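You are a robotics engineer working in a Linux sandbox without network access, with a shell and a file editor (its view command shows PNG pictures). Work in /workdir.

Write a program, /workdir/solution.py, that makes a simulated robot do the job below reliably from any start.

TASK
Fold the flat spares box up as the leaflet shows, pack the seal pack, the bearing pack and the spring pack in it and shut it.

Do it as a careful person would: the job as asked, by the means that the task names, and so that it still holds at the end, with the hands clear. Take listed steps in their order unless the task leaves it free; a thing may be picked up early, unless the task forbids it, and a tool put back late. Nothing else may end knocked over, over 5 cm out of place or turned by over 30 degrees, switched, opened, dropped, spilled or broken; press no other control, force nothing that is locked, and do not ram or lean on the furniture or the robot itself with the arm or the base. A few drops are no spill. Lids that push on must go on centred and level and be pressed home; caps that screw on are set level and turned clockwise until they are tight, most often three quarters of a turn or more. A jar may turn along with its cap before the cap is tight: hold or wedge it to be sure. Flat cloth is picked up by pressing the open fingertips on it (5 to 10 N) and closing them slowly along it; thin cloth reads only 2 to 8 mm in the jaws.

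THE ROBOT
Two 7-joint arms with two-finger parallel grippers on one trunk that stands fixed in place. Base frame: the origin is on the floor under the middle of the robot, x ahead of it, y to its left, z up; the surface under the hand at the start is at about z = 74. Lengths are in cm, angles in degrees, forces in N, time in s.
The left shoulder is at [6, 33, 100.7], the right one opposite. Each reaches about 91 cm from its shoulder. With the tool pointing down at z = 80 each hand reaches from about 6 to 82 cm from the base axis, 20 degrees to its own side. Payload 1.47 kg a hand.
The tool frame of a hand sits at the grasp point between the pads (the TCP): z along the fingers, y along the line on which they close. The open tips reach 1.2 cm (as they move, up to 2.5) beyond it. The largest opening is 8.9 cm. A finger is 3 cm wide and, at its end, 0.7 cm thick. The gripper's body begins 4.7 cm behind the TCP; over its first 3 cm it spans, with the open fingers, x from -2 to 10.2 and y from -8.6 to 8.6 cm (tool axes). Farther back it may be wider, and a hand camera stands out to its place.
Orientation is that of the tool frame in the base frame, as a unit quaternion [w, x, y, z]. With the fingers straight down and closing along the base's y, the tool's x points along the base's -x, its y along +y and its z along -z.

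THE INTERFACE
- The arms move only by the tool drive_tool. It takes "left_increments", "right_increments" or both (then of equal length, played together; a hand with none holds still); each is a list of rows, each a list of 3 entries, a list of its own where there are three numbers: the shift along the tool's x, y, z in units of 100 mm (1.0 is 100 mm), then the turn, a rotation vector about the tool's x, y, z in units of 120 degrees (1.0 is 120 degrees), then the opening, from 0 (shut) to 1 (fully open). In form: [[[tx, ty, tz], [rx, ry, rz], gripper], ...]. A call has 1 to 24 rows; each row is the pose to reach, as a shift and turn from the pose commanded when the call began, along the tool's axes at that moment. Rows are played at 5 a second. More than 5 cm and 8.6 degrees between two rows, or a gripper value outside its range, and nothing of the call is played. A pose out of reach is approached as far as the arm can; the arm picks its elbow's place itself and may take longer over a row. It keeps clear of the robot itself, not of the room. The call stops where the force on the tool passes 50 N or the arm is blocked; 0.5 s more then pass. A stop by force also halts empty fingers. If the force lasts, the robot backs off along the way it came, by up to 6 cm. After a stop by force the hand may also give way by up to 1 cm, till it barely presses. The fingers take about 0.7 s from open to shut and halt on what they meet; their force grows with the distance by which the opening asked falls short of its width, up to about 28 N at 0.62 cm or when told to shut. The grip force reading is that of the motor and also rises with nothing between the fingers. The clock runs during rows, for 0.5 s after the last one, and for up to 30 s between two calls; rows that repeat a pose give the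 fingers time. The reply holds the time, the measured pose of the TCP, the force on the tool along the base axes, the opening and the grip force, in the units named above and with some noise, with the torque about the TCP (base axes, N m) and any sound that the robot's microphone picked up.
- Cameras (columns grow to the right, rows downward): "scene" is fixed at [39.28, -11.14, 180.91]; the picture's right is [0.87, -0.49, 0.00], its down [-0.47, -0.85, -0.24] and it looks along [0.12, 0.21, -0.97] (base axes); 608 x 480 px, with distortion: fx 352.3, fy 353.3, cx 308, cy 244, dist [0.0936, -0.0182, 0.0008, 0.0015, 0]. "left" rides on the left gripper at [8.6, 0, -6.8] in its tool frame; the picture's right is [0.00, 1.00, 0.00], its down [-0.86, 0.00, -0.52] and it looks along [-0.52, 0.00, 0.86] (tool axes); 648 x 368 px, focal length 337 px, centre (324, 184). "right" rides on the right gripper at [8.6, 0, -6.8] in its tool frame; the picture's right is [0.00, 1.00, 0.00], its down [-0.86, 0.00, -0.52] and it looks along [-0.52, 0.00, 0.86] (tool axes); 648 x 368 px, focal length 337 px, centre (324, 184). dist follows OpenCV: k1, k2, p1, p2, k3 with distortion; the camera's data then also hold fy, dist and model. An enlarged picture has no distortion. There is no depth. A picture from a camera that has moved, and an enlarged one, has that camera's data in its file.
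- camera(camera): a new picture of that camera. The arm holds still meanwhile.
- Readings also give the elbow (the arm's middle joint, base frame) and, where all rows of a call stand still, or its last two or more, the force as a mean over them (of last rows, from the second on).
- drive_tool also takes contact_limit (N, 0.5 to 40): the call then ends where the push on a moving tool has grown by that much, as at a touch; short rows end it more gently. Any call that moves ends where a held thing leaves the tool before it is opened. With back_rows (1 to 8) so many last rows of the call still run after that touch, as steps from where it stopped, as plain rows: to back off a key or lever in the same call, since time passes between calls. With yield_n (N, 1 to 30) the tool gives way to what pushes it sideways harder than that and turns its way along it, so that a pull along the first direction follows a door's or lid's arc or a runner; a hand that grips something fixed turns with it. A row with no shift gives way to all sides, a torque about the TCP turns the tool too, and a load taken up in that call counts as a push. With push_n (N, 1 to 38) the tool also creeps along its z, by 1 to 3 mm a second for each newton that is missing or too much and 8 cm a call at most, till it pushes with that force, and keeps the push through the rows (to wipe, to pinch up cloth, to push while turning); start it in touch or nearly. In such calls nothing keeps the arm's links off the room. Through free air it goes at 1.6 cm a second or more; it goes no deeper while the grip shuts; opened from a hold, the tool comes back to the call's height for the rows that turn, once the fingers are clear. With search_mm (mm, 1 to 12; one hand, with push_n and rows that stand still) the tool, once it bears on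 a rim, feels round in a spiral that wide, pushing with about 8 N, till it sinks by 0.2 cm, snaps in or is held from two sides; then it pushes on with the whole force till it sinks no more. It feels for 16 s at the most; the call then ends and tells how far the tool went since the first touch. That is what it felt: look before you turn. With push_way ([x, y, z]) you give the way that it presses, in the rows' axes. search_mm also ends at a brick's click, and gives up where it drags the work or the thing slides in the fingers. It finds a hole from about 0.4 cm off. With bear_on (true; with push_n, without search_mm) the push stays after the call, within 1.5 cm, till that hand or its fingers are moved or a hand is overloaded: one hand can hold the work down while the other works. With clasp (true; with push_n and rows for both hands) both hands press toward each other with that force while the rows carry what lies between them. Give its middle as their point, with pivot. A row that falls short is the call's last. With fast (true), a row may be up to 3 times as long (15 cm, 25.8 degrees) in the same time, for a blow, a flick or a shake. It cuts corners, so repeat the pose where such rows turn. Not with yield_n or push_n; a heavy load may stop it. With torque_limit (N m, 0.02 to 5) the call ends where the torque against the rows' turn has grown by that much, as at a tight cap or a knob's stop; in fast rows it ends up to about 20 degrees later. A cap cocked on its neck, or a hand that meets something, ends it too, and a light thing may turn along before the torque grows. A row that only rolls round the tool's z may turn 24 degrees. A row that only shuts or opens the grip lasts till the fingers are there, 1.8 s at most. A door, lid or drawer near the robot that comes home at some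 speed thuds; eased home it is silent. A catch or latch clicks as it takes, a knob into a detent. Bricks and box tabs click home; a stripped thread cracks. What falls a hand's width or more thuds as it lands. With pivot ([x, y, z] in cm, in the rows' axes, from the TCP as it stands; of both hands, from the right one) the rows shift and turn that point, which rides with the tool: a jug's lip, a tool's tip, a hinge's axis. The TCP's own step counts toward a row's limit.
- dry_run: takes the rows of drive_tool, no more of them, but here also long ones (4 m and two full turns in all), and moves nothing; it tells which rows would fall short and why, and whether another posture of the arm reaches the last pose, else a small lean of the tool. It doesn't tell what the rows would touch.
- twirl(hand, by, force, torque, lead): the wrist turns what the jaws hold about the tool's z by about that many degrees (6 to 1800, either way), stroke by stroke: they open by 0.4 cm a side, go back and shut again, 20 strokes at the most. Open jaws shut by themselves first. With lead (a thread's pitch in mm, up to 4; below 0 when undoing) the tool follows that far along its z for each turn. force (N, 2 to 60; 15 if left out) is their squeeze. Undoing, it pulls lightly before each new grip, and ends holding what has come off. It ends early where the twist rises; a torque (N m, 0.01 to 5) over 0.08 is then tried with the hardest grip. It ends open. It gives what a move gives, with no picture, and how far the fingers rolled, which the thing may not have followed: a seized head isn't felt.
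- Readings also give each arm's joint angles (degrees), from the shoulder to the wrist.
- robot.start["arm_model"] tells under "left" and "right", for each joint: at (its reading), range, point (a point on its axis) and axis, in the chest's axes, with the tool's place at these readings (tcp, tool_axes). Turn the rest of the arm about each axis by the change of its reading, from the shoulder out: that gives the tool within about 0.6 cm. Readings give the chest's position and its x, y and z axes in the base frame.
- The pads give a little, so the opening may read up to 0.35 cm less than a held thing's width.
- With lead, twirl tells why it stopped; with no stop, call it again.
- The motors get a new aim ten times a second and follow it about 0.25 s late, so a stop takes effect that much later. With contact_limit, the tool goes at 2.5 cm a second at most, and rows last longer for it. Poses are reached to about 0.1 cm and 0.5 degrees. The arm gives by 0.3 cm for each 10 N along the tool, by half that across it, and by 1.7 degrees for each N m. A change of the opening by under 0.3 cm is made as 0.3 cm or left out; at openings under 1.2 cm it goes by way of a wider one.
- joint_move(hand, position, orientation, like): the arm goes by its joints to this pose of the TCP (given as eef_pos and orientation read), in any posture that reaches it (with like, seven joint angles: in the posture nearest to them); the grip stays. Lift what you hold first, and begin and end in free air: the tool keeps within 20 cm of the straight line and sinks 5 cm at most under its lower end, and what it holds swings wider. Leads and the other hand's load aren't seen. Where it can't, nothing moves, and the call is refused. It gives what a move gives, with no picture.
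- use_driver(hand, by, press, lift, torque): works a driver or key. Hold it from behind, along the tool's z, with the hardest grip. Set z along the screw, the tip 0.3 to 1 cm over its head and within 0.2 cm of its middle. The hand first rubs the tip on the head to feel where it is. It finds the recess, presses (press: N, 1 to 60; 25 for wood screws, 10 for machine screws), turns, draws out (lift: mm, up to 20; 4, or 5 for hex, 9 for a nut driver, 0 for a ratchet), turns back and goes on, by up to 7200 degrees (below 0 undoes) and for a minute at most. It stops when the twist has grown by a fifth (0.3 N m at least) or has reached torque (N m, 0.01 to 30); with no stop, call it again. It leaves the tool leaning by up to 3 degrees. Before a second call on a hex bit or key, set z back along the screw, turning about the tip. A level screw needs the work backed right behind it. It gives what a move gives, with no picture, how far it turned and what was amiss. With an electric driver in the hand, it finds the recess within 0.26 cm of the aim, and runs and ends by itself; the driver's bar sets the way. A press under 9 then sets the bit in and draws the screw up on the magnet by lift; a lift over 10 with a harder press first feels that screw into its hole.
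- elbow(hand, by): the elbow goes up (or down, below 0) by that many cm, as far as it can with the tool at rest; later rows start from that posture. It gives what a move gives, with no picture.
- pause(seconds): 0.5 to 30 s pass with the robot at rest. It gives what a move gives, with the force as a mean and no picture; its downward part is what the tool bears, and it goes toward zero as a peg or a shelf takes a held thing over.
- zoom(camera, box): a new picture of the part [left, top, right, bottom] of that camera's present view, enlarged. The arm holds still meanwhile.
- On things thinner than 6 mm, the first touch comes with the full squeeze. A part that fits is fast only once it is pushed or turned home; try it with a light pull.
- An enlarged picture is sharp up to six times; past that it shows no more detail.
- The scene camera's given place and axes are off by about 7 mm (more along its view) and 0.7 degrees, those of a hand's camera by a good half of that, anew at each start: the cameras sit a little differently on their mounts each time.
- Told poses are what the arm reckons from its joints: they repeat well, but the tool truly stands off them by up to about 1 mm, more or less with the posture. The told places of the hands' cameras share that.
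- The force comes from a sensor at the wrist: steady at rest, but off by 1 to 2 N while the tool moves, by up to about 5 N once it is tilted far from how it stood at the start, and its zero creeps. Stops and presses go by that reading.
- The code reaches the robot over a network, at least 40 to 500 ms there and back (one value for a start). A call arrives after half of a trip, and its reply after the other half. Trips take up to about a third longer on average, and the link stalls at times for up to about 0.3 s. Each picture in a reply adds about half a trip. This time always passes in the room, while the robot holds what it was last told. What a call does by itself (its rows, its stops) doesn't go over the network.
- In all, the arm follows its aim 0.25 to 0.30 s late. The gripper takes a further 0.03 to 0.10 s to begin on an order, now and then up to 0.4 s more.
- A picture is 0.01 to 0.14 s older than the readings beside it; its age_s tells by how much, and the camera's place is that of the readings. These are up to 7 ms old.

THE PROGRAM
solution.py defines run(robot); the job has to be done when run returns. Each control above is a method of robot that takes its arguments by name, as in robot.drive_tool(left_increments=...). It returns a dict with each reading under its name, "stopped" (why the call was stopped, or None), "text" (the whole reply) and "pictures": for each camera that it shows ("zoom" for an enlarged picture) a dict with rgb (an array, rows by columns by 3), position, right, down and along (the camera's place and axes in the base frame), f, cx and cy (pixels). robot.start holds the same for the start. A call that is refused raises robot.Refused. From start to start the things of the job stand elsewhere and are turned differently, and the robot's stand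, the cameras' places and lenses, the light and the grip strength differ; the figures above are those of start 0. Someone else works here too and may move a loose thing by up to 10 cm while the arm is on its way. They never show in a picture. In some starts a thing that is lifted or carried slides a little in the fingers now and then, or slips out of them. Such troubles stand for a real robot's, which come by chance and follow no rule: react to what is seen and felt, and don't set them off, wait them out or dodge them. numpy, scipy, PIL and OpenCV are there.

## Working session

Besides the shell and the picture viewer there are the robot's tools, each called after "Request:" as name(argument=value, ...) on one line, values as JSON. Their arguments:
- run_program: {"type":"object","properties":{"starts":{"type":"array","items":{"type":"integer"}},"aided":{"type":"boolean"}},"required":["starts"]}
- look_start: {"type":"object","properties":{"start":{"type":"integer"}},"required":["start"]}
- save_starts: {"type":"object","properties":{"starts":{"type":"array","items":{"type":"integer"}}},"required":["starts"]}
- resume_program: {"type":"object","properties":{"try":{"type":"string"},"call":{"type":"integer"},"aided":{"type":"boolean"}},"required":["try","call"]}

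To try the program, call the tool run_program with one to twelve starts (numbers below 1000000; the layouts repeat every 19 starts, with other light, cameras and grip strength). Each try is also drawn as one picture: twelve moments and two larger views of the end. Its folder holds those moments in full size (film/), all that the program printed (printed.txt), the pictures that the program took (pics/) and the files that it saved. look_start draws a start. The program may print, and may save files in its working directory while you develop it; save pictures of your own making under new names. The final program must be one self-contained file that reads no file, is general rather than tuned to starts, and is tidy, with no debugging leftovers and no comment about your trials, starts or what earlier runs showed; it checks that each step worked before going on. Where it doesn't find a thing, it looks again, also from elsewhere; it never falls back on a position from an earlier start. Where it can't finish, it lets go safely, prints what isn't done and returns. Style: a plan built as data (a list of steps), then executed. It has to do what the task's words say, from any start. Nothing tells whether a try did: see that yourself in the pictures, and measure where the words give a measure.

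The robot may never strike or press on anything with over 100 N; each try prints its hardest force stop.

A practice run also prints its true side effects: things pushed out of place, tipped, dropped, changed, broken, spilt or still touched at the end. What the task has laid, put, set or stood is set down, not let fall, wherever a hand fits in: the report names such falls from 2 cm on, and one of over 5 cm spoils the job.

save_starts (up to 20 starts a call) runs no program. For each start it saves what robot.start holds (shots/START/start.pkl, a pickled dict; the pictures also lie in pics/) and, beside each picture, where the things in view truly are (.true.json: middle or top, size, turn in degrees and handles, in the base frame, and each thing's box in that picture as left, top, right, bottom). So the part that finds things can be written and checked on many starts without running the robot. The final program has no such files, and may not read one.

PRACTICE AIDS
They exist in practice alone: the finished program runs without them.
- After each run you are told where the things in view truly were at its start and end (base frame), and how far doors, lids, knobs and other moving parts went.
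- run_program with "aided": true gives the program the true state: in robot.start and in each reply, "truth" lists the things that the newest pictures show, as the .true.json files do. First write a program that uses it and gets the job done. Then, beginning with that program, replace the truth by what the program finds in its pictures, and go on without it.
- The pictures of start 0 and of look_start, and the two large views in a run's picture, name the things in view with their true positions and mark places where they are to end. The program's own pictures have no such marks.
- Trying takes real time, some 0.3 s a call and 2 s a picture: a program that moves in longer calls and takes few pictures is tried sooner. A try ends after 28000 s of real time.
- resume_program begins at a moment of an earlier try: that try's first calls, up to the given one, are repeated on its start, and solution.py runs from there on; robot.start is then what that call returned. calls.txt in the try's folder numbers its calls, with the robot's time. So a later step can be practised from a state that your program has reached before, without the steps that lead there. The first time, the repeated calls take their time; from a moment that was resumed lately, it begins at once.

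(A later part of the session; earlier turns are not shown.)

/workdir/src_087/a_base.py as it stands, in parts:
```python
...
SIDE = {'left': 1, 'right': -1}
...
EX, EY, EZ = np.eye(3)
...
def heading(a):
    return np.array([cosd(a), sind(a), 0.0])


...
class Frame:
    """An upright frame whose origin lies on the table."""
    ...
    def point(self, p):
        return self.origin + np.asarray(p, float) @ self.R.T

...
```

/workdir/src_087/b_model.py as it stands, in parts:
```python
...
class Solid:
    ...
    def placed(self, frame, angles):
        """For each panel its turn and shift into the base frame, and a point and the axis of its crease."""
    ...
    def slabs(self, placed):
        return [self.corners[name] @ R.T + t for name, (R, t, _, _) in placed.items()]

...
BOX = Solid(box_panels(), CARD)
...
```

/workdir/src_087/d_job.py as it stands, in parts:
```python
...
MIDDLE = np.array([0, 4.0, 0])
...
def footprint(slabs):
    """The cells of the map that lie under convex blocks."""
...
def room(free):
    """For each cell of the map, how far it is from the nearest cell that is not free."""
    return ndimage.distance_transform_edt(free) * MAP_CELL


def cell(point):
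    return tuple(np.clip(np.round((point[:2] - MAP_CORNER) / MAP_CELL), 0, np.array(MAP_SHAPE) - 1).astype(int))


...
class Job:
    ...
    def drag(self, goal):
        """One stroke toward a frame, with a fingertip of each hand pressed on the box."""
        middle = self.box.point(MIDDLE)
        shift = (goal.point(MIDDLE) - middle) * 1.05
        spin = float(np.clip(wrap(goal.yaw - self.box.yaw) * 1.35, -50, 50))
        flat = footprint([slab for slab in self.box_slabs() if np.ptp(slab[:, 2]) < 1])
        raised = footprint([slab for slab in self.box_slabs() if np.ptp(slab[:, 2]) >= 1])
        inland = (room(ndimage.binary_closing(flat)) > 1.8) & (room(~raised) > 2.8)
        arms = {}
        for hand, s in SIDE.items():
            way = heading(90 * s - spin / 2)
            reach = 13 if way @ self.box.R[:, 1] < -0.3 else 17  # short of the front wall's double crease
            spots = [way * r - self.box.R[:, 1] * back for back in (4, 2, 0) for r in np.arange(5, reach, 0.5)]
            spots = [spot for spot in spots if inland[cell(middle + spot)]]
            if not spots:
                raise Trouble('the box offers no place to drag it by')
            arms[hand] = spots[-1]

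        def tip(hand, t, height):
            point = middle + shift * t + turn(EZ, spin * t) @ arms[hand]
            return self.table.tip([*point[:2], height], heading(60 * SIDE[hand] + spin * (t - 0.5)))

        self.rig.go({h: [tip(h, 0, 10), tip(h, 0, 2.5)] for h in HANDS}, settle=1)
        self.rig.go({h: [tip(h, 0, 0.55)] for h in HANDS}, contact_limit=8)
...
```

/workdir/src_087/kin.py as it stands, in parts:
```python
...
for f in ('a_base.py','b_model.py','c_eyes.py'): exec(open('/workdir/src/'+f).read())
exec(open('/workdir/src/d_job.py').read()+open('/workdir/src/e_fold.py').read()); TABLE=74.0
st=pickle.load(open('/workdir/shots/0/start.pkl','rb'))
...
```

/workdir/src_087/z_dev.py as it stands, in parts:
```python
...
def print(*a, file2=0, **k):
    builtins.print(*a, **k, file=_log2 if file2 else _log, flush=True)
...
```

```bash
cd /workdir/src; cat e_fold.py
```

```text
    # ------------------------------------------------------------ the tray

    def overbend(self, name, rest, first, most):
        """How far to bend a crease so that it springs back to `rest`: farther than last time if that fell short."""
        short = rest - self.angles[name]
        again = name in self.bent and 0 < short < 30
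        self.bent[name] = min(self.bent[name] + 1.8 * short, most) if again else first
        return self.bent[name]

    def at_side(self, hand, out, up):
        """The pose with the inner corner of the shut fingertips that far outside a side's crease and that high."""
        return self.box.tip([SIDE[hand] * (10.15 + out), 0, up], SIDE[hand] * EX, at=(-1.5, 0, 0))

    def round_side(self, hand, a, radius, off=0.15):
        return self.at_side(hand, radius * cosd(a) + off * sind(a), radius * sind(a) - off * cosd(a))

    def lift_side(self, hand):
        """Press on the edge of a flat side and rub it upward, so that a finger fits under it.

        One finger starts the edge off the table; then the hand is canted and swivelled, so that the other
        finger takes over from well below the edge.
        """
        rig, s, name, flank = self.rig, SIDE[hand], f'{hand} side', (-1.5, 0, 0)
        self.hold(OTHER[hand], -3 * s, 0)
        inward = -s * self.box.R[:, 0]

        def tip(out, up, cant=0.0, swivel=3.0):
            R = turn(EZ, -s * swivel) @ turn(EX, -cant)
            return self.box.tip([s * (10.15 + out), 0, up], s * R[:, 0], -R[:, 2], 3, at=flank)

        def rub(up):
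            out = s * X - 14.9 + math.sqrt(4.75 ** 2 - (up + 0.2) ** 2)
            return tip(out, z + up, np.interp(up, [0.3, 0.95], [0, 15]), np.interp(up, [0.9, 1.2], [3, -3]))

        rig.move(hand, tip(5.9, 9))
        floor = self.land(hand, tip(5.9, 0)) - 0.08
        rig.move(hand, tip(5.5, floor), tip(4.1, floor), step=0.5, settle=2)
        rig.sync(hand)
        X, _, z = self.box.local(rig.tip(hand, flank))
        rig.press(hand, [rub(up) for up in (0, 0, *np.arange(0, 1.3, 0.15), 1.5, 1.8, 2.1, 2.4, 2.7)], 11, way=inward)
        if rig.force(hand) @ inward < -2:
            rig.move(hand, tip(2.6, 3.4, 15, -3), tip(1.6, 3.8, 15, -3), step=0.6, settle=2, contact_limit=12)
        rig.move(hand, rig.cmd[hand].moved(EZ * 0.5 - inward * 2), tip(6, 5), step=1)
        rig.sync(hand)
        self.watch(hand)
        self.look(**{name: 35})
        return self.angles[name] > 26

    def bend_side(self, hand):
        """Bend a side well past upright, so that it springs back to there."""
        name = f'{hand} side'
        self.hold(OTHER[hand], -3 * SIDE[hand], 0)
        over = self.overbend(name, 88, 153, 162)
        self.rig.move(hand, self.at_side(hand, 5.8, 9), self.at_side(hand, 5.6, 0.6))
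        self.rig.move(hand, self.at_side(hand, 1.2, 0.8), self.at_side(hand, 0.3, 2.9),
                      *[self.round_side(hand, a, 3.6) for a in (100, 120, 138, over)], step=0.8)
        self.rig.wait(15)
        self.rig.move(hand, self.round_side(hand, 125, 3.6), self.round_side(hand, 100, 3.6),
                      self.at_side(hand, 1.5, 3.4), self.at_side(hand, 1.5, 7), step=1.2)
        self.watch(hand)
        self.look(**{name: 88, f'{hand} front ear': -15, f'{hand} back ear': -15})
        return self.angles[name] > 84

    def fold_ear(self, hand, end):
        """Sweep an ear round into the tray with a shut hand, never dragging its side inward."""
        s, t, name = SIDE[hand], {'front': -1, 'back': 1}[end], f'{hand} {end} ear'
        self.hold(OTHER[hand], -3 * s, 0)
        first, dwell, rest, least = {'front': (153, 0.5, 82, 72), 'back': (162, 12, 96, 89)}[end]
        over = self.overbend(name, rest, first, 172)

        def tip(inward, along, tilt=0.0, up=1.2):
            return self.box.tip([s * (10.15 - inward), t * (6.06 + along), up], s * EX, lean(tilt, -s * EX))

        def bend(a, radius=3.8):
            return tip(radius * sind(a) + 1.3 - 0.14 * cosd(a), radius * cosd(a) + 0.9 + 0.14 * sind(a))

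        self.rig.move(hand, tip(-6.5, 4.3, 10, 7), tip(-6.5, 4.3, 10, 5.5))
        self.rig.move(hand, tip(-6.5, 4.3, 10), tip(5.2, 4.3, 10), *[bend(a) for a in np.linspace(90, over, 7)],
                      step=1.2, settle=2, contact_limit=12)
        self.rig.wait(dwell)
        self.rig.move(hand, *[bend(a) for a in np.linspace(over, 90, 4)], tip(5.1, 2.8), tip(5.1, 2.8, up=6.5))
        self.watch(hand)
        self.look(**{name: rest})
        return self.angles[name] > least

    def square_side(self, hand):
        """Push a side upright again; the front wall needs its ends to bear on."""
        name = f'{hand} side'
        self.hold(OTHER[hand], -3 * SIDE[hand], 0)
        self.rig.move(hand, self.at_side(hand, 3, 7), self.at_side(hand, 3, 2.5))
        self.rig.move(hand, self.at_side(hand, 0.1, 2.5), step=1, settle=8)
        self.rig.move(hand, self.at_side(hand, 2, 2.5), self.at_side(hand, 2, 7))
        self.watch(hand)
        self.look(**{name: 87})
        return self.angles[name] > 83

    def raise_front(self):
        """Lift the front wall by the edge of the inner wall, rubbed upward with one pad, and push it upright.

        One corner of the pad starts the edge off the table; then the pad is canted and swivelled, so that its
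        other corner takes over from well below the edge.
        """
        rig, hand, gap = self.rig, 'right', 4
        self.hold('left', 2.5, 3.8, bearing=30, tilt=18)
        inward, corner = self.box.R[:, 1], (-1.5, -gap / 2, 0)

        def tip(out, up, cant=0.0, swivel=0.0):
            R = turn(EZ, swivel) @ turn(EX, 5) @ turn(EY, -cant)
            return self.box.tip([1.2, -6.43 - out, up], -R[:, 0], -R[:, 2], gap, at=corner)

        def edge(up):
            return np.interp(up, range(9), [9.95, 9.91, 9.75, 9.45, 9.03, 8.45, 7.72, 6.8, 5.6])

        def rub(*heights):
            _, Y, now = self.box.local(rig.tip(hand, corner))
            poses = [tip(edge(z) - edge(now) - Y - 6.43, z, np.interp(z, [1.2, 2], [0, 17]),
                         np.interp(z, [2, 2.4], [4, -3])) for z in heights]
            rig.press(hand, poses, 7, way=inward, settle=2)
            return rig.force(hand) @ inward < -1.5

        rig.move(hand, tip(6, 12), tip(10.7, 7, 0, 4), slack=2)
        floor = self.land(hand, tip(10.7, 0, 0, 4))
        rig.move(hand, tip(10.5, floor, 0, 4), tip(9.5, floor, 0, 4), step=0.4, settle=2)
        strokes = (0.1, 0.2, 0.4, 0.6, *np.linspace(0.8, 2.4, 9)), np.linspace(2.7, 5, 8), np.linspace(5.3, 8, 9)
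        for heights in strokes:
            if not rub(*heights):
                raise Trouble('the pad lost the edge')
        rig.move(hand, tip(4.2, 8, 17), tip(2.8, 7.4, 9), tip(1.5, 6.6), tip(0.1, 6.3), tip(-0.5, 6.3), step=0.6,
                 settle=6)
        rig.move(hand, tip(2, 7), tip(7, 7.5), tip(8.5, 11), step=1.5, slack=2)
        rig.sync(hand)
        self.watch(hand)
        self.loose['inner wall'] = 6.0
        self.look(front_wall=47, wall_top=2)
        return self.angles['front wall'] > 25

    def roll_front(self):
        """Roll the inner wall over the ears and pinch it against the front wall."""
        hand, X = 'right', -2.5
        self.hold('left', 2.5, 3.8, bearing=30, tilt=18)

        def tip(Y, z, gap=0.0, tilt=0.0):
            return self.box.tip([X, Y, z], -EX, lean(tilt, EY), gap, at=(0, gap / 2 + 0.28, 0))

        def roll(a, radius):
            top, crease = min(a, 90), np.interp(a, [46, 62, 105, 130], [-6.3, -6.6, -6.6, -6.35])
            return (crease + 0.64 * sind(top) + radius * sind(a) - 0.44 * cosd(a),
                    4.93 + 0.64 * cosd(top) + radius * cosd(a) + 0.14 * sind(a))

        def straddle(a):
            Y, z = roll(a, 3.4)
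            return tip(Y, z, Y - 0.28 - np.interp(a, [110, 130], [-8.3, -6.65]), np.interp(a, [94, 110], [-6, 0]))

        def jaws(gap, z, pull=0.0):
            return self.box.tip([X, -6.62 + gap / 2 - pull, z + 0.08 * pull], -EX, gap=gap)

        def swung(a):
            """The fingertip on the inner wall as it is bent now, with the front wall at this angle."""
            _, Y, z = turn(EX, 90 - a) @ (np.r_[0, roll(bent, 3.2)] + EY * 6.43)
            return tip(Y - 6.43, z)

        bent = min(self.angles['wall top'] + self.angles['inner wall'], 85)
        wall = min(self.angles['front wall'], 80)
        clear = swung(wall).moved(self.box.R @ [0, -2.6, bent / 50 - 0.4])
        self.rig.move(hand, tip(-12, 14), clear.moved(EZ * 4), clear, slack=2)
        self.rig.move(hand, *[swung(a) for a in np.linspace(wall, 88, 6)],
                      *[tip(*roll(a, 3.7)) for a in (15, 30, 40, 46, 54, 62, 70, 79, 88) if a > bent], step=1, settle=2)
        self.rig.move(hand, *[tip(*roll(88 + gap, 3.7 - gap * 0.05), gap, -gap * 1.2)
                              for gap in np.arange(1.3, 5.4, 0.4)], settle=2)
        self.rig.move(hand, *[straddle(a) for a in (94, 100, 107, 114, 121, 128, 130)], step=1, settle=1)
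        if self.rig.gap(hand) < 4:
            self.rig.move(hand, *[jaws(3.6, z) for z in (2.2, 1.7, 1.2, 0.8, 0.5)], settle=2)
        if self.rig.gap(hand) > 4:
            self.rig.move(hand, self.rig.cmd[hand].opened(6.5), settle=2)
            self.rig.move(hand, self.raised(hand, 12))
            self.watch(hand)
            self.look(front_wall=50, wall_top=55, inner_wall=15)
            return False
        self.rig.move(hand, *[jaws(gap, 0.6) for gap in (3.2, 2.8, 2.4, 2.0, 1.6)], jaws(1.4, 0.6).opened(0), settle=2)
        for pull in (0.5, 1.0, 1.5):
            if self.rig.gap(hand) > 1.1:
                self.rig.move(hand, jaws(1.4, 0.6, pull).opened(0), settle=3)
        self.rig.move(hand, jaws(0.9, 0.6).opened(0), settle=2)
        self.rig.move(hand, jaws(0.9, 0.6).opened(3), settle=2)
        self.rig.move(hand, jaws(0.9, 7).opened(3))
        self.angles.update({f'{h} {part}': 89.5 for h in HANDS for part in ('side', 'front ear')})
        self.loose = {}
        self.watch(hand)
        self.look(front_wall=89.5, wall_top=79, inner_wall=100)
        return self.angles['front wall'] > 80 and self.angles['wall top'] + self.angles['inner wall'] > 150

    def lock_tabs(self):
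        """Press on the top of the front wall till both its tabs have clicked into their slots."""
        self.release()
        for hand in ('right', 'left'):
            if not self.locked:
                self.press_tabs(hand)
        self.angles.update({'front wall': 89.5, 'wall top': 81, 'inner wall': 98})
        self.loose = {}
        self.look()
        return self.locked

    def press_tabs(self, hand):
        s = SIDE[hand]
        top = self.box.tip([4 * s, -6.1, 5.6], s * EX)
        self.rig.move(hand, top.moved(EZ * 3), top, settle=2)
        self.rig.tare(hand)
        for force in (10, 20):
            if not self.locked:
                self.rig.press(hand, [self.rig.cmd[hand]] * 6, force)
        self.rig.move(hand, self.raised(hand, 9))
        self.rig.sync(hand)
        self.watch(hand)

    # ------------------------------------------------------------ the lid

    def side_grip(self, frame, gap=0.0, lift=0.0):
        """The right hand's pose astride its side wall."""
        return Pose(frame.point([-10.15, -2.5, 4.26 + lift]), frame.R @ aim(-EZ, -EY), gap)

    def take_tray(self):
        """Take the tray by a side wall and slide it to where the lid is worked; the hand stays on."""
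        near = self.sides[0]
        goal = Frame(float(np.clip(53.5, near + 8, near + 24)), -6, self.eyes.table, 90)
        self.rig.move('right', self.side_grip(self.box, 3, 10), self.side_grip(self.box, 3, 4), settle=1)
        self.rig.move('right', self.side_grip(self.box, 3), contact_limit=6)
        self.rig.move('right', self.side_grip(self.box), settle=3)
        if self.rig.gap('right') < 0.08:
            raise Trouble('the fingers missed the side wall')
        self.rig.move('right', self.side_grip(self.box, 0, 0.2), self.side_grip(goal, 0, 0.2), self.side_grip(goal),
                      step=1.5, settle=2, carrying=True)
        self.box = self.station = goal
        self.watch('left')
        self.look()
        if np.linalg.norm(self.box.origin - goal.origin) > 1.5 or abs(wrap(self.box.yaw - 90)) > 5:
            raise Trouble('the tray slipped in the fingers')

    def leave_tray(self):
        pose = self.rig.cmd['right'].opened(2)
        self.rig.move('right', pose, settle=2)
        self.rig.move('right', pose.moved(EZ * 8))
        self.watch('right')

    def raise_back(self):
        """Get a finger under the end of the lid, where it overhangs the table, and push the back wall up."""
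        self.take_tray()

        def tip(wall, lid, along, tilt, off=0.0):
            crease, u, inward = lid_axes(wall, lid)
            z, face = lean(tilt, -EY), np.array([0, -cosd(tilt), sind(tilt)])
            point = crease + u * along - inward * 0.14 + (z * 2.5 - face * (1.1 + off) if along > 15 else -face * 0.55)
            return self.box.tip(point + EX * 4, EX, z)

        under = tip(0, 0, 15.7, 25, 1.5)
        self.rig.move('left', under.moved(EZ * 12), under)
        lifts = (0, 0), (2, 1.5), (4, 3), (7, 5), (11, 8), (16, 12), (22, 16), (28, 21), (34, 26), (40, 30)
        self.rig.move('left', *[tip(wall, lid, 15.7, 25) for wall, lid in lifts], step=1.5)
        self.rig.move('left', tip(50, 35, 12, 35), tip(62, 33, 8.5, 45), tip(72, 25, 5, 50), tip(82, 15, 1.5, 50),
                      tip(91, 10, -0.7, 50), tip(94, 10, -0.7, 50), step=1.2)
        self.rig.wait(15)
        self.rig.move('left', tip(80, 15, 1.5, 50), tip(66, 20, 6, 50), tip(54, 16, 12, 40), tip(50, 14, 17, 25, 2),
                      step=2)
        self.angles.update({'back wall': 44, 'lid': 18})
        self.rig.move('left', self.raised('left', 22))
        self.watch('left')
        self.leave_tray()
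        self.look(back_wall=44, lid=18)
        return self.angles['back wall'] > 30

    def lid_now(self):
        return lid_axes(self.angles['back wall'], self.angles['lid'])

    def beside_lid(self, hand):
        return self.box.tip([SIDE[hand] * 20, 12, 24], SIDE[hand] * EX)

    def wing_grip(self, hand, a, gap=0.0, back=0.0):
        """The pose astride a wing that stands at this angle."""
        crease, u, inward = self.lid_now()
        wing = SIDE[hand] * EX * cosd(a) + inward * sind(a)
        point = crease + SIDE[hand] * EX * 9.7 + u * 7.8 + wing * 2.3
        return self.box.tip(point, wing, -u * cosd(15) - wing * sind(15)).opened(gap).backed(back)

    def draw_off(self, *hands):
        """Open the fingers a little and draw these hands back off the card."""
        self.rig.go({h: [self.rig.cmd[h].opened(2)] for h in hands}, settle=2)
        self.rig.go({h: [self.rig.cmd[h].backed(10)] for h in hands})
        self.watch(*HANDS)

    def roll_wings(self):
        """Take both wings by their faces and roll them up."""
        self.bring_back()
        now = {h: self.angles[f'{h} wing'] for h in HANDS}
        self.rig.go({h: [self.beside_lid(h), self.wing_grip(h, a, 5, 7), self.wing_grip(h, a, 5)]
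                     for h, a in now.items()})
        self.rig.go({h: [self.wing_grip(h, a)] for h, a in now.items()}, settle=3)
        if min(map(self.rig.gap, HANDS)) < 0.08:
            raise Trouble('the fingers missed a wing')
        self.rig.go({h: [self.wing_grip(h, a) for a in np.linspace(now[h], 88, 12)[1:]] for h in HANDS}, settle=8)
        self.rig.go({h: [self.wing_grip(h, a) for a in (80, 72, 64, 56, 48)] for h in HANDS})
        self.draw_off(*HANDS)
        self.look(left_wing=46, right_wing=46)
        return all(self.angles[f'{h} wing'] > 33 for h in HANDS)

    def take_lid(self, hand):
        """Reach over the flap and shut a hand on the faces of the lid; the other hand waits beside it."""
        self.bring_back()
        crease, u, _ = self.lid_now()
        out = SIDE[hand] * EX
        grip = self.box.tip(crease + u * 10.2, out, -u * cosd(14) - out * sind(14), 5)
        self.rig.go({hand: [grip.backed(9)], OTHER[hand]: [self.beside_lid(OTHER[hand])]})
        self.rig.move(hand, grip, step=2)
        self.rig.move(hand, grip.opened(0), settle=3)
        if self.rig.gap(hand) < 0.08:
            raise Trouble('the fingers missed the lid')

    def wing_pinch(self, hand, a, clear=0.0):
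        """The pose with one finger behind the lid and the tip of the other on a wing that stands at this angle."""
        crease, u, inward = self.lid_now()
        out, radius = SIDE[hand] * EX, np.interp(a, [55, 95], [2.5, 3])
        z, x = -u * cosd(35) - out * sind(35), out * cosd(35) - u * sind(35)
        depth = radius * sind(a) - 0.14 * cosd(a)
        gap = depth + 0.14 + clear
        point = crease + u * 8 + out * (9.7 + radius * cosd(a) + 0.14 * sind(a)) + inward * (depth - gap / 2)
        return self.box.tip(point + x * 1.5, x, z, gap)

    def pinch_wing(self, hand):
        """Sweep a wing round and squeeze it nearly flat against the lid, so that it springs back to a right angle.

        The other hand holds the lid meanwhile; else the push would turn the whole box.
        """
        name = f'{hand} wing'
        self.take_lid(OTHER[hand])
        over = self.overbend(name, 95, 160, 168)
        now = min(self.angles[name], 60) - 15
        start = self.wing_pinch(hand, now, 1).moved(self.box.R[:, 0] * SIDE[hand] * 2.2)
        self.rig.move(hand, start.backed(4), start)
        self.rig.move(hand, *[self.wing_pinch(hand, a, np.interp(a, [90, 110], [0.5, 0]))
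                              for a in (*np.linspace(now, 145, 13), over)], step=0.9, settle=2)
        self.rig.move(hand, self.wing_pinch(hand, over), settle=3)
        self.rig.wait(10)
        self.rig.move(hand, *[self.wing_pinch(hand, a, 0.6 * (a < 100)) for a in (140, 125, 110, 95, 80, 65)], start,
                      start.backed(6), self.beside_lid(hand))
        self.draw_off(OTHER[hand])
        self.look(**{name: 95})
        return self.angles[name] > 88 and not self.stands_out(name)

    def stands_out(self, wing):
        """Whether the outline of the box, as it was last seen, fits better with this wing spread than folded in."""
        folded, *spread = [self.eyes.overlap(self.views, BOX, 'card', self.box, {**self.angles, wing: a})
                           for a in (92, 45, 20, -5)]
        return max(spread) > folded + 70

    def fold_flap(self):
        """Take the lid's flap by its faces and bend it in; the hand leans to its own side, to stay within reach."""
        self.bring_back()
        rig, now = self.rig, self.angles['flap']
        crease, u, inward = self.lid_now()

        def grip(a, gap=0.0, back=0.0):
            flap = u * cosd(a) + inward * sind(a)
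            point = crease + u * 11.81 + flap * 1.4 - EX * 2.5
            return self.box.tip(point, -EX, EX * sind(15) - flap * cosd(15)).opened(gap).backed(back)

        self.stand_aside('left')
        rig.move('right', grip(now, 5, 7), grip(now, 5))
        rig.move('right', grip(now), settle=3)
        if rig.gap('right') < 0.08:
            raise Trouble('the fingers missed the flap')
        rig.move('right', *[grip(a) for a in np.linspace(now, 98, 13)[1:]], settle=2)
        rig.wait(10)
        rig.move('right', grip(85), grip(70), grip(58))
        rig.move('right', grip(58, 2), settle=2)
        rig.move('right', grip(58, 2, 6), self.box.tip([-14, 2, 26], -EX))
        self.watch(*HANDS)
        self.look(flap=55)
        return self.angles['flap'] > 42

    # ------------------------------------------------------------ packing and shutting

    def in_slot(self, name):
        frame, pack = self.packs[name], PACKS[name]
        off = np.abs(self.box.local(frame.origin)[:2] - pack.slot)
        return off[0] < 0.9 and off[1] < 1.2 and abs((frame.yaw - self.box.yaw + 45) % pack.period - 45) < 12

    def put_in(self, name):
        """Set a pack down in its place in the tray; a square one with the fingers before and behind it."""
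        self.bring_back()
        hand, hold = self.pick(name)
        s, start, pack = SIDE[hand], self.packs[name], PACKS[name]
        yaw = self.box.yaw + max(range(0, 360, pack.period),
                                 key=lambda a: turn(EZ, a) @ hold[:, 0] @ [2 * s, -1, 0])
        slot, near = Frame(*self.box.point([*pack.slot, CARD]), yaw), Frame(*self.box.point([s * 17, -1, 0]), yaw)
        if np.abs(self.box.local(start.origin)[:2]).max() < 17:
            route = [(start, 6.5), (slot, 6.2)]
        else:
            height = self.height_over(name, start.origin, near.origin)
            route = [(start, height), (near, height), (near, 6.5), (slot, 6.2)]
        self.carry(name, hand, hold, route)
        seen = self.find_pack(name, [self.eyes.view(hand)])
        self.rig.move(hand, self.raised(hand, 20))
        self.watch(*HANDS)
        self.look()
        return seen and self.in_slot(name)

    def on_show(self):
        """The packs whose colours showed at their places in the tray when the box was last looked at."""
        def shows(pack, view):
            X, Y = pack.slot
            spots = [[(X + x, Y + y, CARD + PACK_HEIGHT) for x in (-1, 0, 1)] for y in (-1, 0, 1)]
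            return view.at(view.tint(pack.colour), view.project(self.box.point(spots))).mean() > 0.5

        return [name for name, pack in PACKS.items() if any(shows(pack, view) for view in self.views)]

    def count_packs(self):
        """See that all the packs lie in the tray, and pack again one that does not."""
        missing = [name for name in PACKS if name not in self.on_show()]
        if missing:
            self.find_packs(missing[:1])
            self.put_in(missing[0])
        return len(self.on_show()) == len(PACKS)

    def lid_push(self, wall, lid, along, tilt, off=0.0):
        """The left hand's pose with its shut tip on the outside of the lid."""
        crease, u, inward = lid_axes(wall, lid)
        z, face = lean(tilt, -EY), np.array([0, -cosd(tilt), sind(tilt)])
        bulge = max(p @ inward for s in (1, -1) for p in (s * face * 0.55, s * face * 1.25 - z * 0.9))
        return self.box.tip(crease + u * along - inward * (0.14 + off + bulge) + EX * 0.5, EX, z)

    def flap_push(self, lid, flap, off=0.0):
        """The right hand's pose with the edge of its shut tip on the outside of the flap."""
        crease, u, inward = lid_axes(90, lid)
        along, face = u * cosd(flap) + inward * sind(flap), u * sind(flap) - inward * cosd(flap)
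        tilt = np.interp(flap + lid - 90, [10, 50], [0, 12])
        return self.box.tip(crease + u * 11.81 + along * 2.1 + face * (0.14 + off), -EY, lean(tilt, EY),
                            at=(-1.5, 0, 0))

    def shut_lid(self):
        """Swing the lid over, tuck its flap in behind the front wall and press it level."""
        self.bring_back()
        rig, box = self.rig, self.box
        wall, lid = self.angles['back wall'], self.angles['lid']
        self.loose = {}

        def swing(t, off=0.0):
            return self.lid_push(wall + (90 - wall) * t, lid + (46 - lid) * t, 8, 45, off)

        def rim(up):
            return box.tip([-1, -6.5, 5.07 + up], -EY, lean(18, EY))

        def behind(off, up=0.0):
            return box.tip([0, 7.41 + off, 3.2 + up], EX, lean(20, -EY))

        rig.move('left', box.tip([20, 18, 24], EX))
        rig.move('right', box.tip([-6, -8, 16], -EY), rim(4), rim(0.3), settle=2)
        rig.tare('right')
        rig.press('right', [rig.cmd['right']] * 6, 8, way=-EZ, bear_on=True)
        rig.move('left', swing(0, 3).moved(EZ * 8), swing(0, 2))
        rig.move('left', *[swing(t) for t in np.linspace(0, 1, 11)], step=1.5, settle=2, contact_limit=14)
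        rig.sync('right')
        rig.move('right', rig.cmd['right'].moved(EZ), box.tip([-1, -9.5, 10], -EY, lean(6, EY)),
                 box.tip([-1, -9.5, 15], -EY))
        rig.sync('right')
        flap = self.angles['flap']
        rig.move('right', self.flap_push(46, flap, 2), self.flap_push(46, flap), self.flap_push(50, flap + 2),
                 self.flap_push(53, flap + 3), step=1, settle=2)
        rig.move('left', swing(1, 2), behind(2, 6), behind(1), behind(0), step=2, settle=2)
        tuck = (58, 68), (62, 82), (65, 97), (68, 109), (71, 114), (74, 114), (78, 111)
        rig.move('right', *[self.flap_push(*angles) for angles in tuck], step=0.6, settle=2)
        rig.move('left', behind(1), step=0.5)
        rig.move('left', behind(1, 7), self.lid_push(90, 77, 7.5, 30, 2.5), step=1.5, settle=1)
        rig.move('left', self.lid_push(90, 78, 7.5, 30), step=0.6, settle=2, contact_limit=10)
        rig.move('right', self.flap_push(78, 111, 1).moved(EZ * 0.5), self.flap_push(78, 111, 1.8).moved(EZ * 8),
                 step=1)
        rig.move('left', self.lid_push(90, 92, 7.5, 30), step=0.3, settle=2, contact_limit=14)
        rig.wait(15)
        rig.move('left', self.lid_push(90, 84, 7.5, 30), step=0.3)
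        self.watch(*HANDS)
        self.look(back_wall=88, lid=92)
        return self.angles['back wall'] + self.angles['lid'] > 174 and not self.on_show()

    def check_wings(self):
        """See that no wing has been left outside the shut box."""
        self.look()
        return not any(self.stands_out(f'{hand} wing') for hand in HANDS)
```

```bash
cd /workdir/src; python3 - <<'EOF'
p='d_job.py'; s=open(p).read()
old=s[s.index("        inland = (room(ndimage.binary_closing(flat))"):s.index("            spots = [spot for spot in spots if inland")]
new='''        snags = footprint([self.box.point([(x, y, 0) for x in (-7, 7) for y in (-17, -5.5)])])  # slots, double crease
        inland = (room(ndimage.binary_closing(flat)) > 1.8) & (room(~raised) > 2.8) & (room(~snags) > 3.5)
        arms = {}
        for hand, s in SIDE.items():
            way = heading(90 * s - spin / 2)
            reach = 13 if way @ self.box.R[:, 1] < -0.3 else 17
            spots = [way * r - self.box.R[:, 1] * back for back in (4, 2, 0) for r in np.arange(5, reach, 0.5)]
'''
s=s.replace(old,new); open(p,'w').write(s)
EOF
cat > /tmp/spots.py <<'EOF'
import sys; sys.path.insert(0,'/workdir/src')
exec(''.join(open('/workdir/src/'+f).read() for f in ('a_base.py','b_model.py','c_eyes.py','d_job.py')))
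for ang in ({}, {'left side':88,'right side':88,'left front ear':80,'right front ear':80,'left back ear':95,'right back ear':95}, {'left side':88,'right side':88,'left front ear':80,'right front ear':80,'left back ear':95,'right back ear':95,'front wall':47}):
  for mode in ('13','17'):
    box=Frame(55,0,74,0); slabs=BOX.slabs(BOX.placed(box,ang)); middle=box.point(MIDDLE)
    flat = footprint([s for s in slabs if np.ptp(s[:, 2]) < 1]); raised = footprint([s for s in slabs if np.ptp(s[:, 2]) >= 1])
    snags = footprint([box.point([(x, y, 0) for x in (-7, 7) for y in (-17, -5.5)])])
    inland = (room(ndimage.binary_closing(flat)) > 1.8) & (room(~raised) > 2.8) & (room(~snags) > 3.5)
    out=[]
    for b in range(-90,91,15):
        way=heading(b); reach = 13 if way[1] < -0.3 and mode=='13' else 17
        spots = [way * r - EY * back for back in (4, 2, 0) for r in np.arange(5, reach, 0.5)]
        spots = [s for s in spots if inland[cell(middle + s)]]
        out.append((b, tuple(np.round((spots[-1]+MIDDLE)[:2],1).tolist()) if spots else None))
    print(len(ang),mode,out)
EOF
python3 /tmp/spots.py
```

```text
0 13 [(-90, (0.0, -1.5)), (-75, (1.4, -1.3)), (-60, (3.3, -1.6)), (-45, (5.7, -1.7)), (-30, (10.8, -2.2)), (-15, (13.5, 0.4)), (0, (13.5, 4.0)), (15, (13.0, 7.5)), (30, (11.3, 10.5)), (45, (11.7, 15.7)), (60, (8.3, 18.3)), (75, (4.3, 19.9)), (90, (0.0, 20.5))]
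0 17 [(-90, (0.0, -1.5)), (-75, (1.4, -1.3)), (-60, (3.3, -1.6)), (-45, (11.7, -7.7)), (-30, (13.4, -3.7)), (-15, (13.5, 0.4)), (0, (13.5, 4.0)), (15, (13.0, 7.5)), (30, (11.3, 10.5)), (45, (11.7, 15.7)), (60, (8.3, 18.3)), (75, (4.3, 19.9)), (90, (0.0, 20.5))]
6 13 [(-90, (0.0, -1.5)), (-75, (1.4, -1.3)), (-60, (3.3, -1.6)), (-45, (5.7, -1.7)), (-30, (6.9, 0.0)), (-15, (7.2, 2.1)), (0, (7.0, 2.0)), (15, (7.2, 1.9)), (30, (8.7, 9.0)), (45, (11.7, 15.7)), (60, (8.3, 18.3)), (75, (4.3, 19.9)), (90, (0.0, 20.5))]
6 17 [(-90, (0.0, -1.5)), (-75, (1.4, -1.3)), (-60, (3.3, -1.6)), (-45, (5.7, -1.7)), (-30, (6.9, 0.0)), (-15, (7.2, 2.1)), (0, (7.0, 2.0)), (15, (7.2, 1.9)), (30, (8.7, 9.0)), (45, (11.7, 15.7)), (60, (8.3, 18.3)), (75, (4.3, 19.9)), (90, (0.0, 20.5))]
7 13 [(-90, (0.0, -1.5)), (-75, (1.4, -1.3)), (-60, (3.3, -1.6)), (-45, (5.7, -1.7)), (-30, (6.9, 0.0)), (-15, (7.2, 2.1)), (0, (7.0, 2.0)), (15, (7.2, 1.9)), (30, (8.7, 9.0)), (45, (11.7, 15.7)), (60, (8.3, 18.3)), (75, (4.3, 19.9)), (90, (0.0, 20.5))]
7 17 [(-90, (0.0, -1.5)), (-75, (1.4, -1.3)), (-60, (3.3, -1.6)), (-45, (5.7, -1.7)), (-30, (6.9, 0.0)), (-15, (7.2, 2.1)), (0, (7.0, 2.0)), (15, (7.2, 1.9)), (30, (8.7, 9.0)), (45, (11.7, 15.7)), (60, (8.3, 18.3)), (75, (4.3, 19.9)), (90, (0.0, 20.5))]
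```

```bash
cd /workdir/src; cp ../src_087/d_job.py d_job.py; python3 - <<'EOF'
p='d_job.py'; s=open(p).read()
old=s[s.index("        arms = {}\n        for hand, s in SIDE.items():\n            way = heading(90 * s - spin / 2)"):s.index("            if not spots:\n")]
new='''        arms, Y = {}, self.box.R[:, 1]
        for hand, s in SIDE.items():
            way = heading(90 * s - spin / 2)
            spots = [way * r - Y * back for back in (4, 2, 0) for r in np.arange(5, 17, 0.5)]
            # well behind the slots, in which a fingertip would catch
            spots = [spot for spot in spots if inland[cell(middle + spot)] and spot @ Y + MIDDLE[1] > -2]
'''
s=s.replace(old,new); open(p,'w').write(s)
EOF
./mk final; diff ../solution.py ../solution_087.py
```

```text
1109c1109
<         arms, Y = {}, self.box.R[:, 1]
---
>         arms = {}
1112,1114c1112,1114
<             spots = [way * r - Y * back for back in (4, 2, 0) for r in np.arange(5, 17, 0.5)]
<             # well behind the slots, in which a fingertip would catch
<             spots = [spot for spot in spots if inland[cell(middle + spot)] and spot @ Y + MIDDLE[1] > -2]
---
>             reach = 13 if way @ self.box.R[:, 1] < -0.3 else 17  # short of the front wall's double crease
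>             spots = [way * r - self.box.R[:, 1] * back for back in (4, 2, 0) for r in np.arange(5, reach, 0.5)]
>             spots = [spot for spot in spots if inland[cell(middle + spot)]]
```

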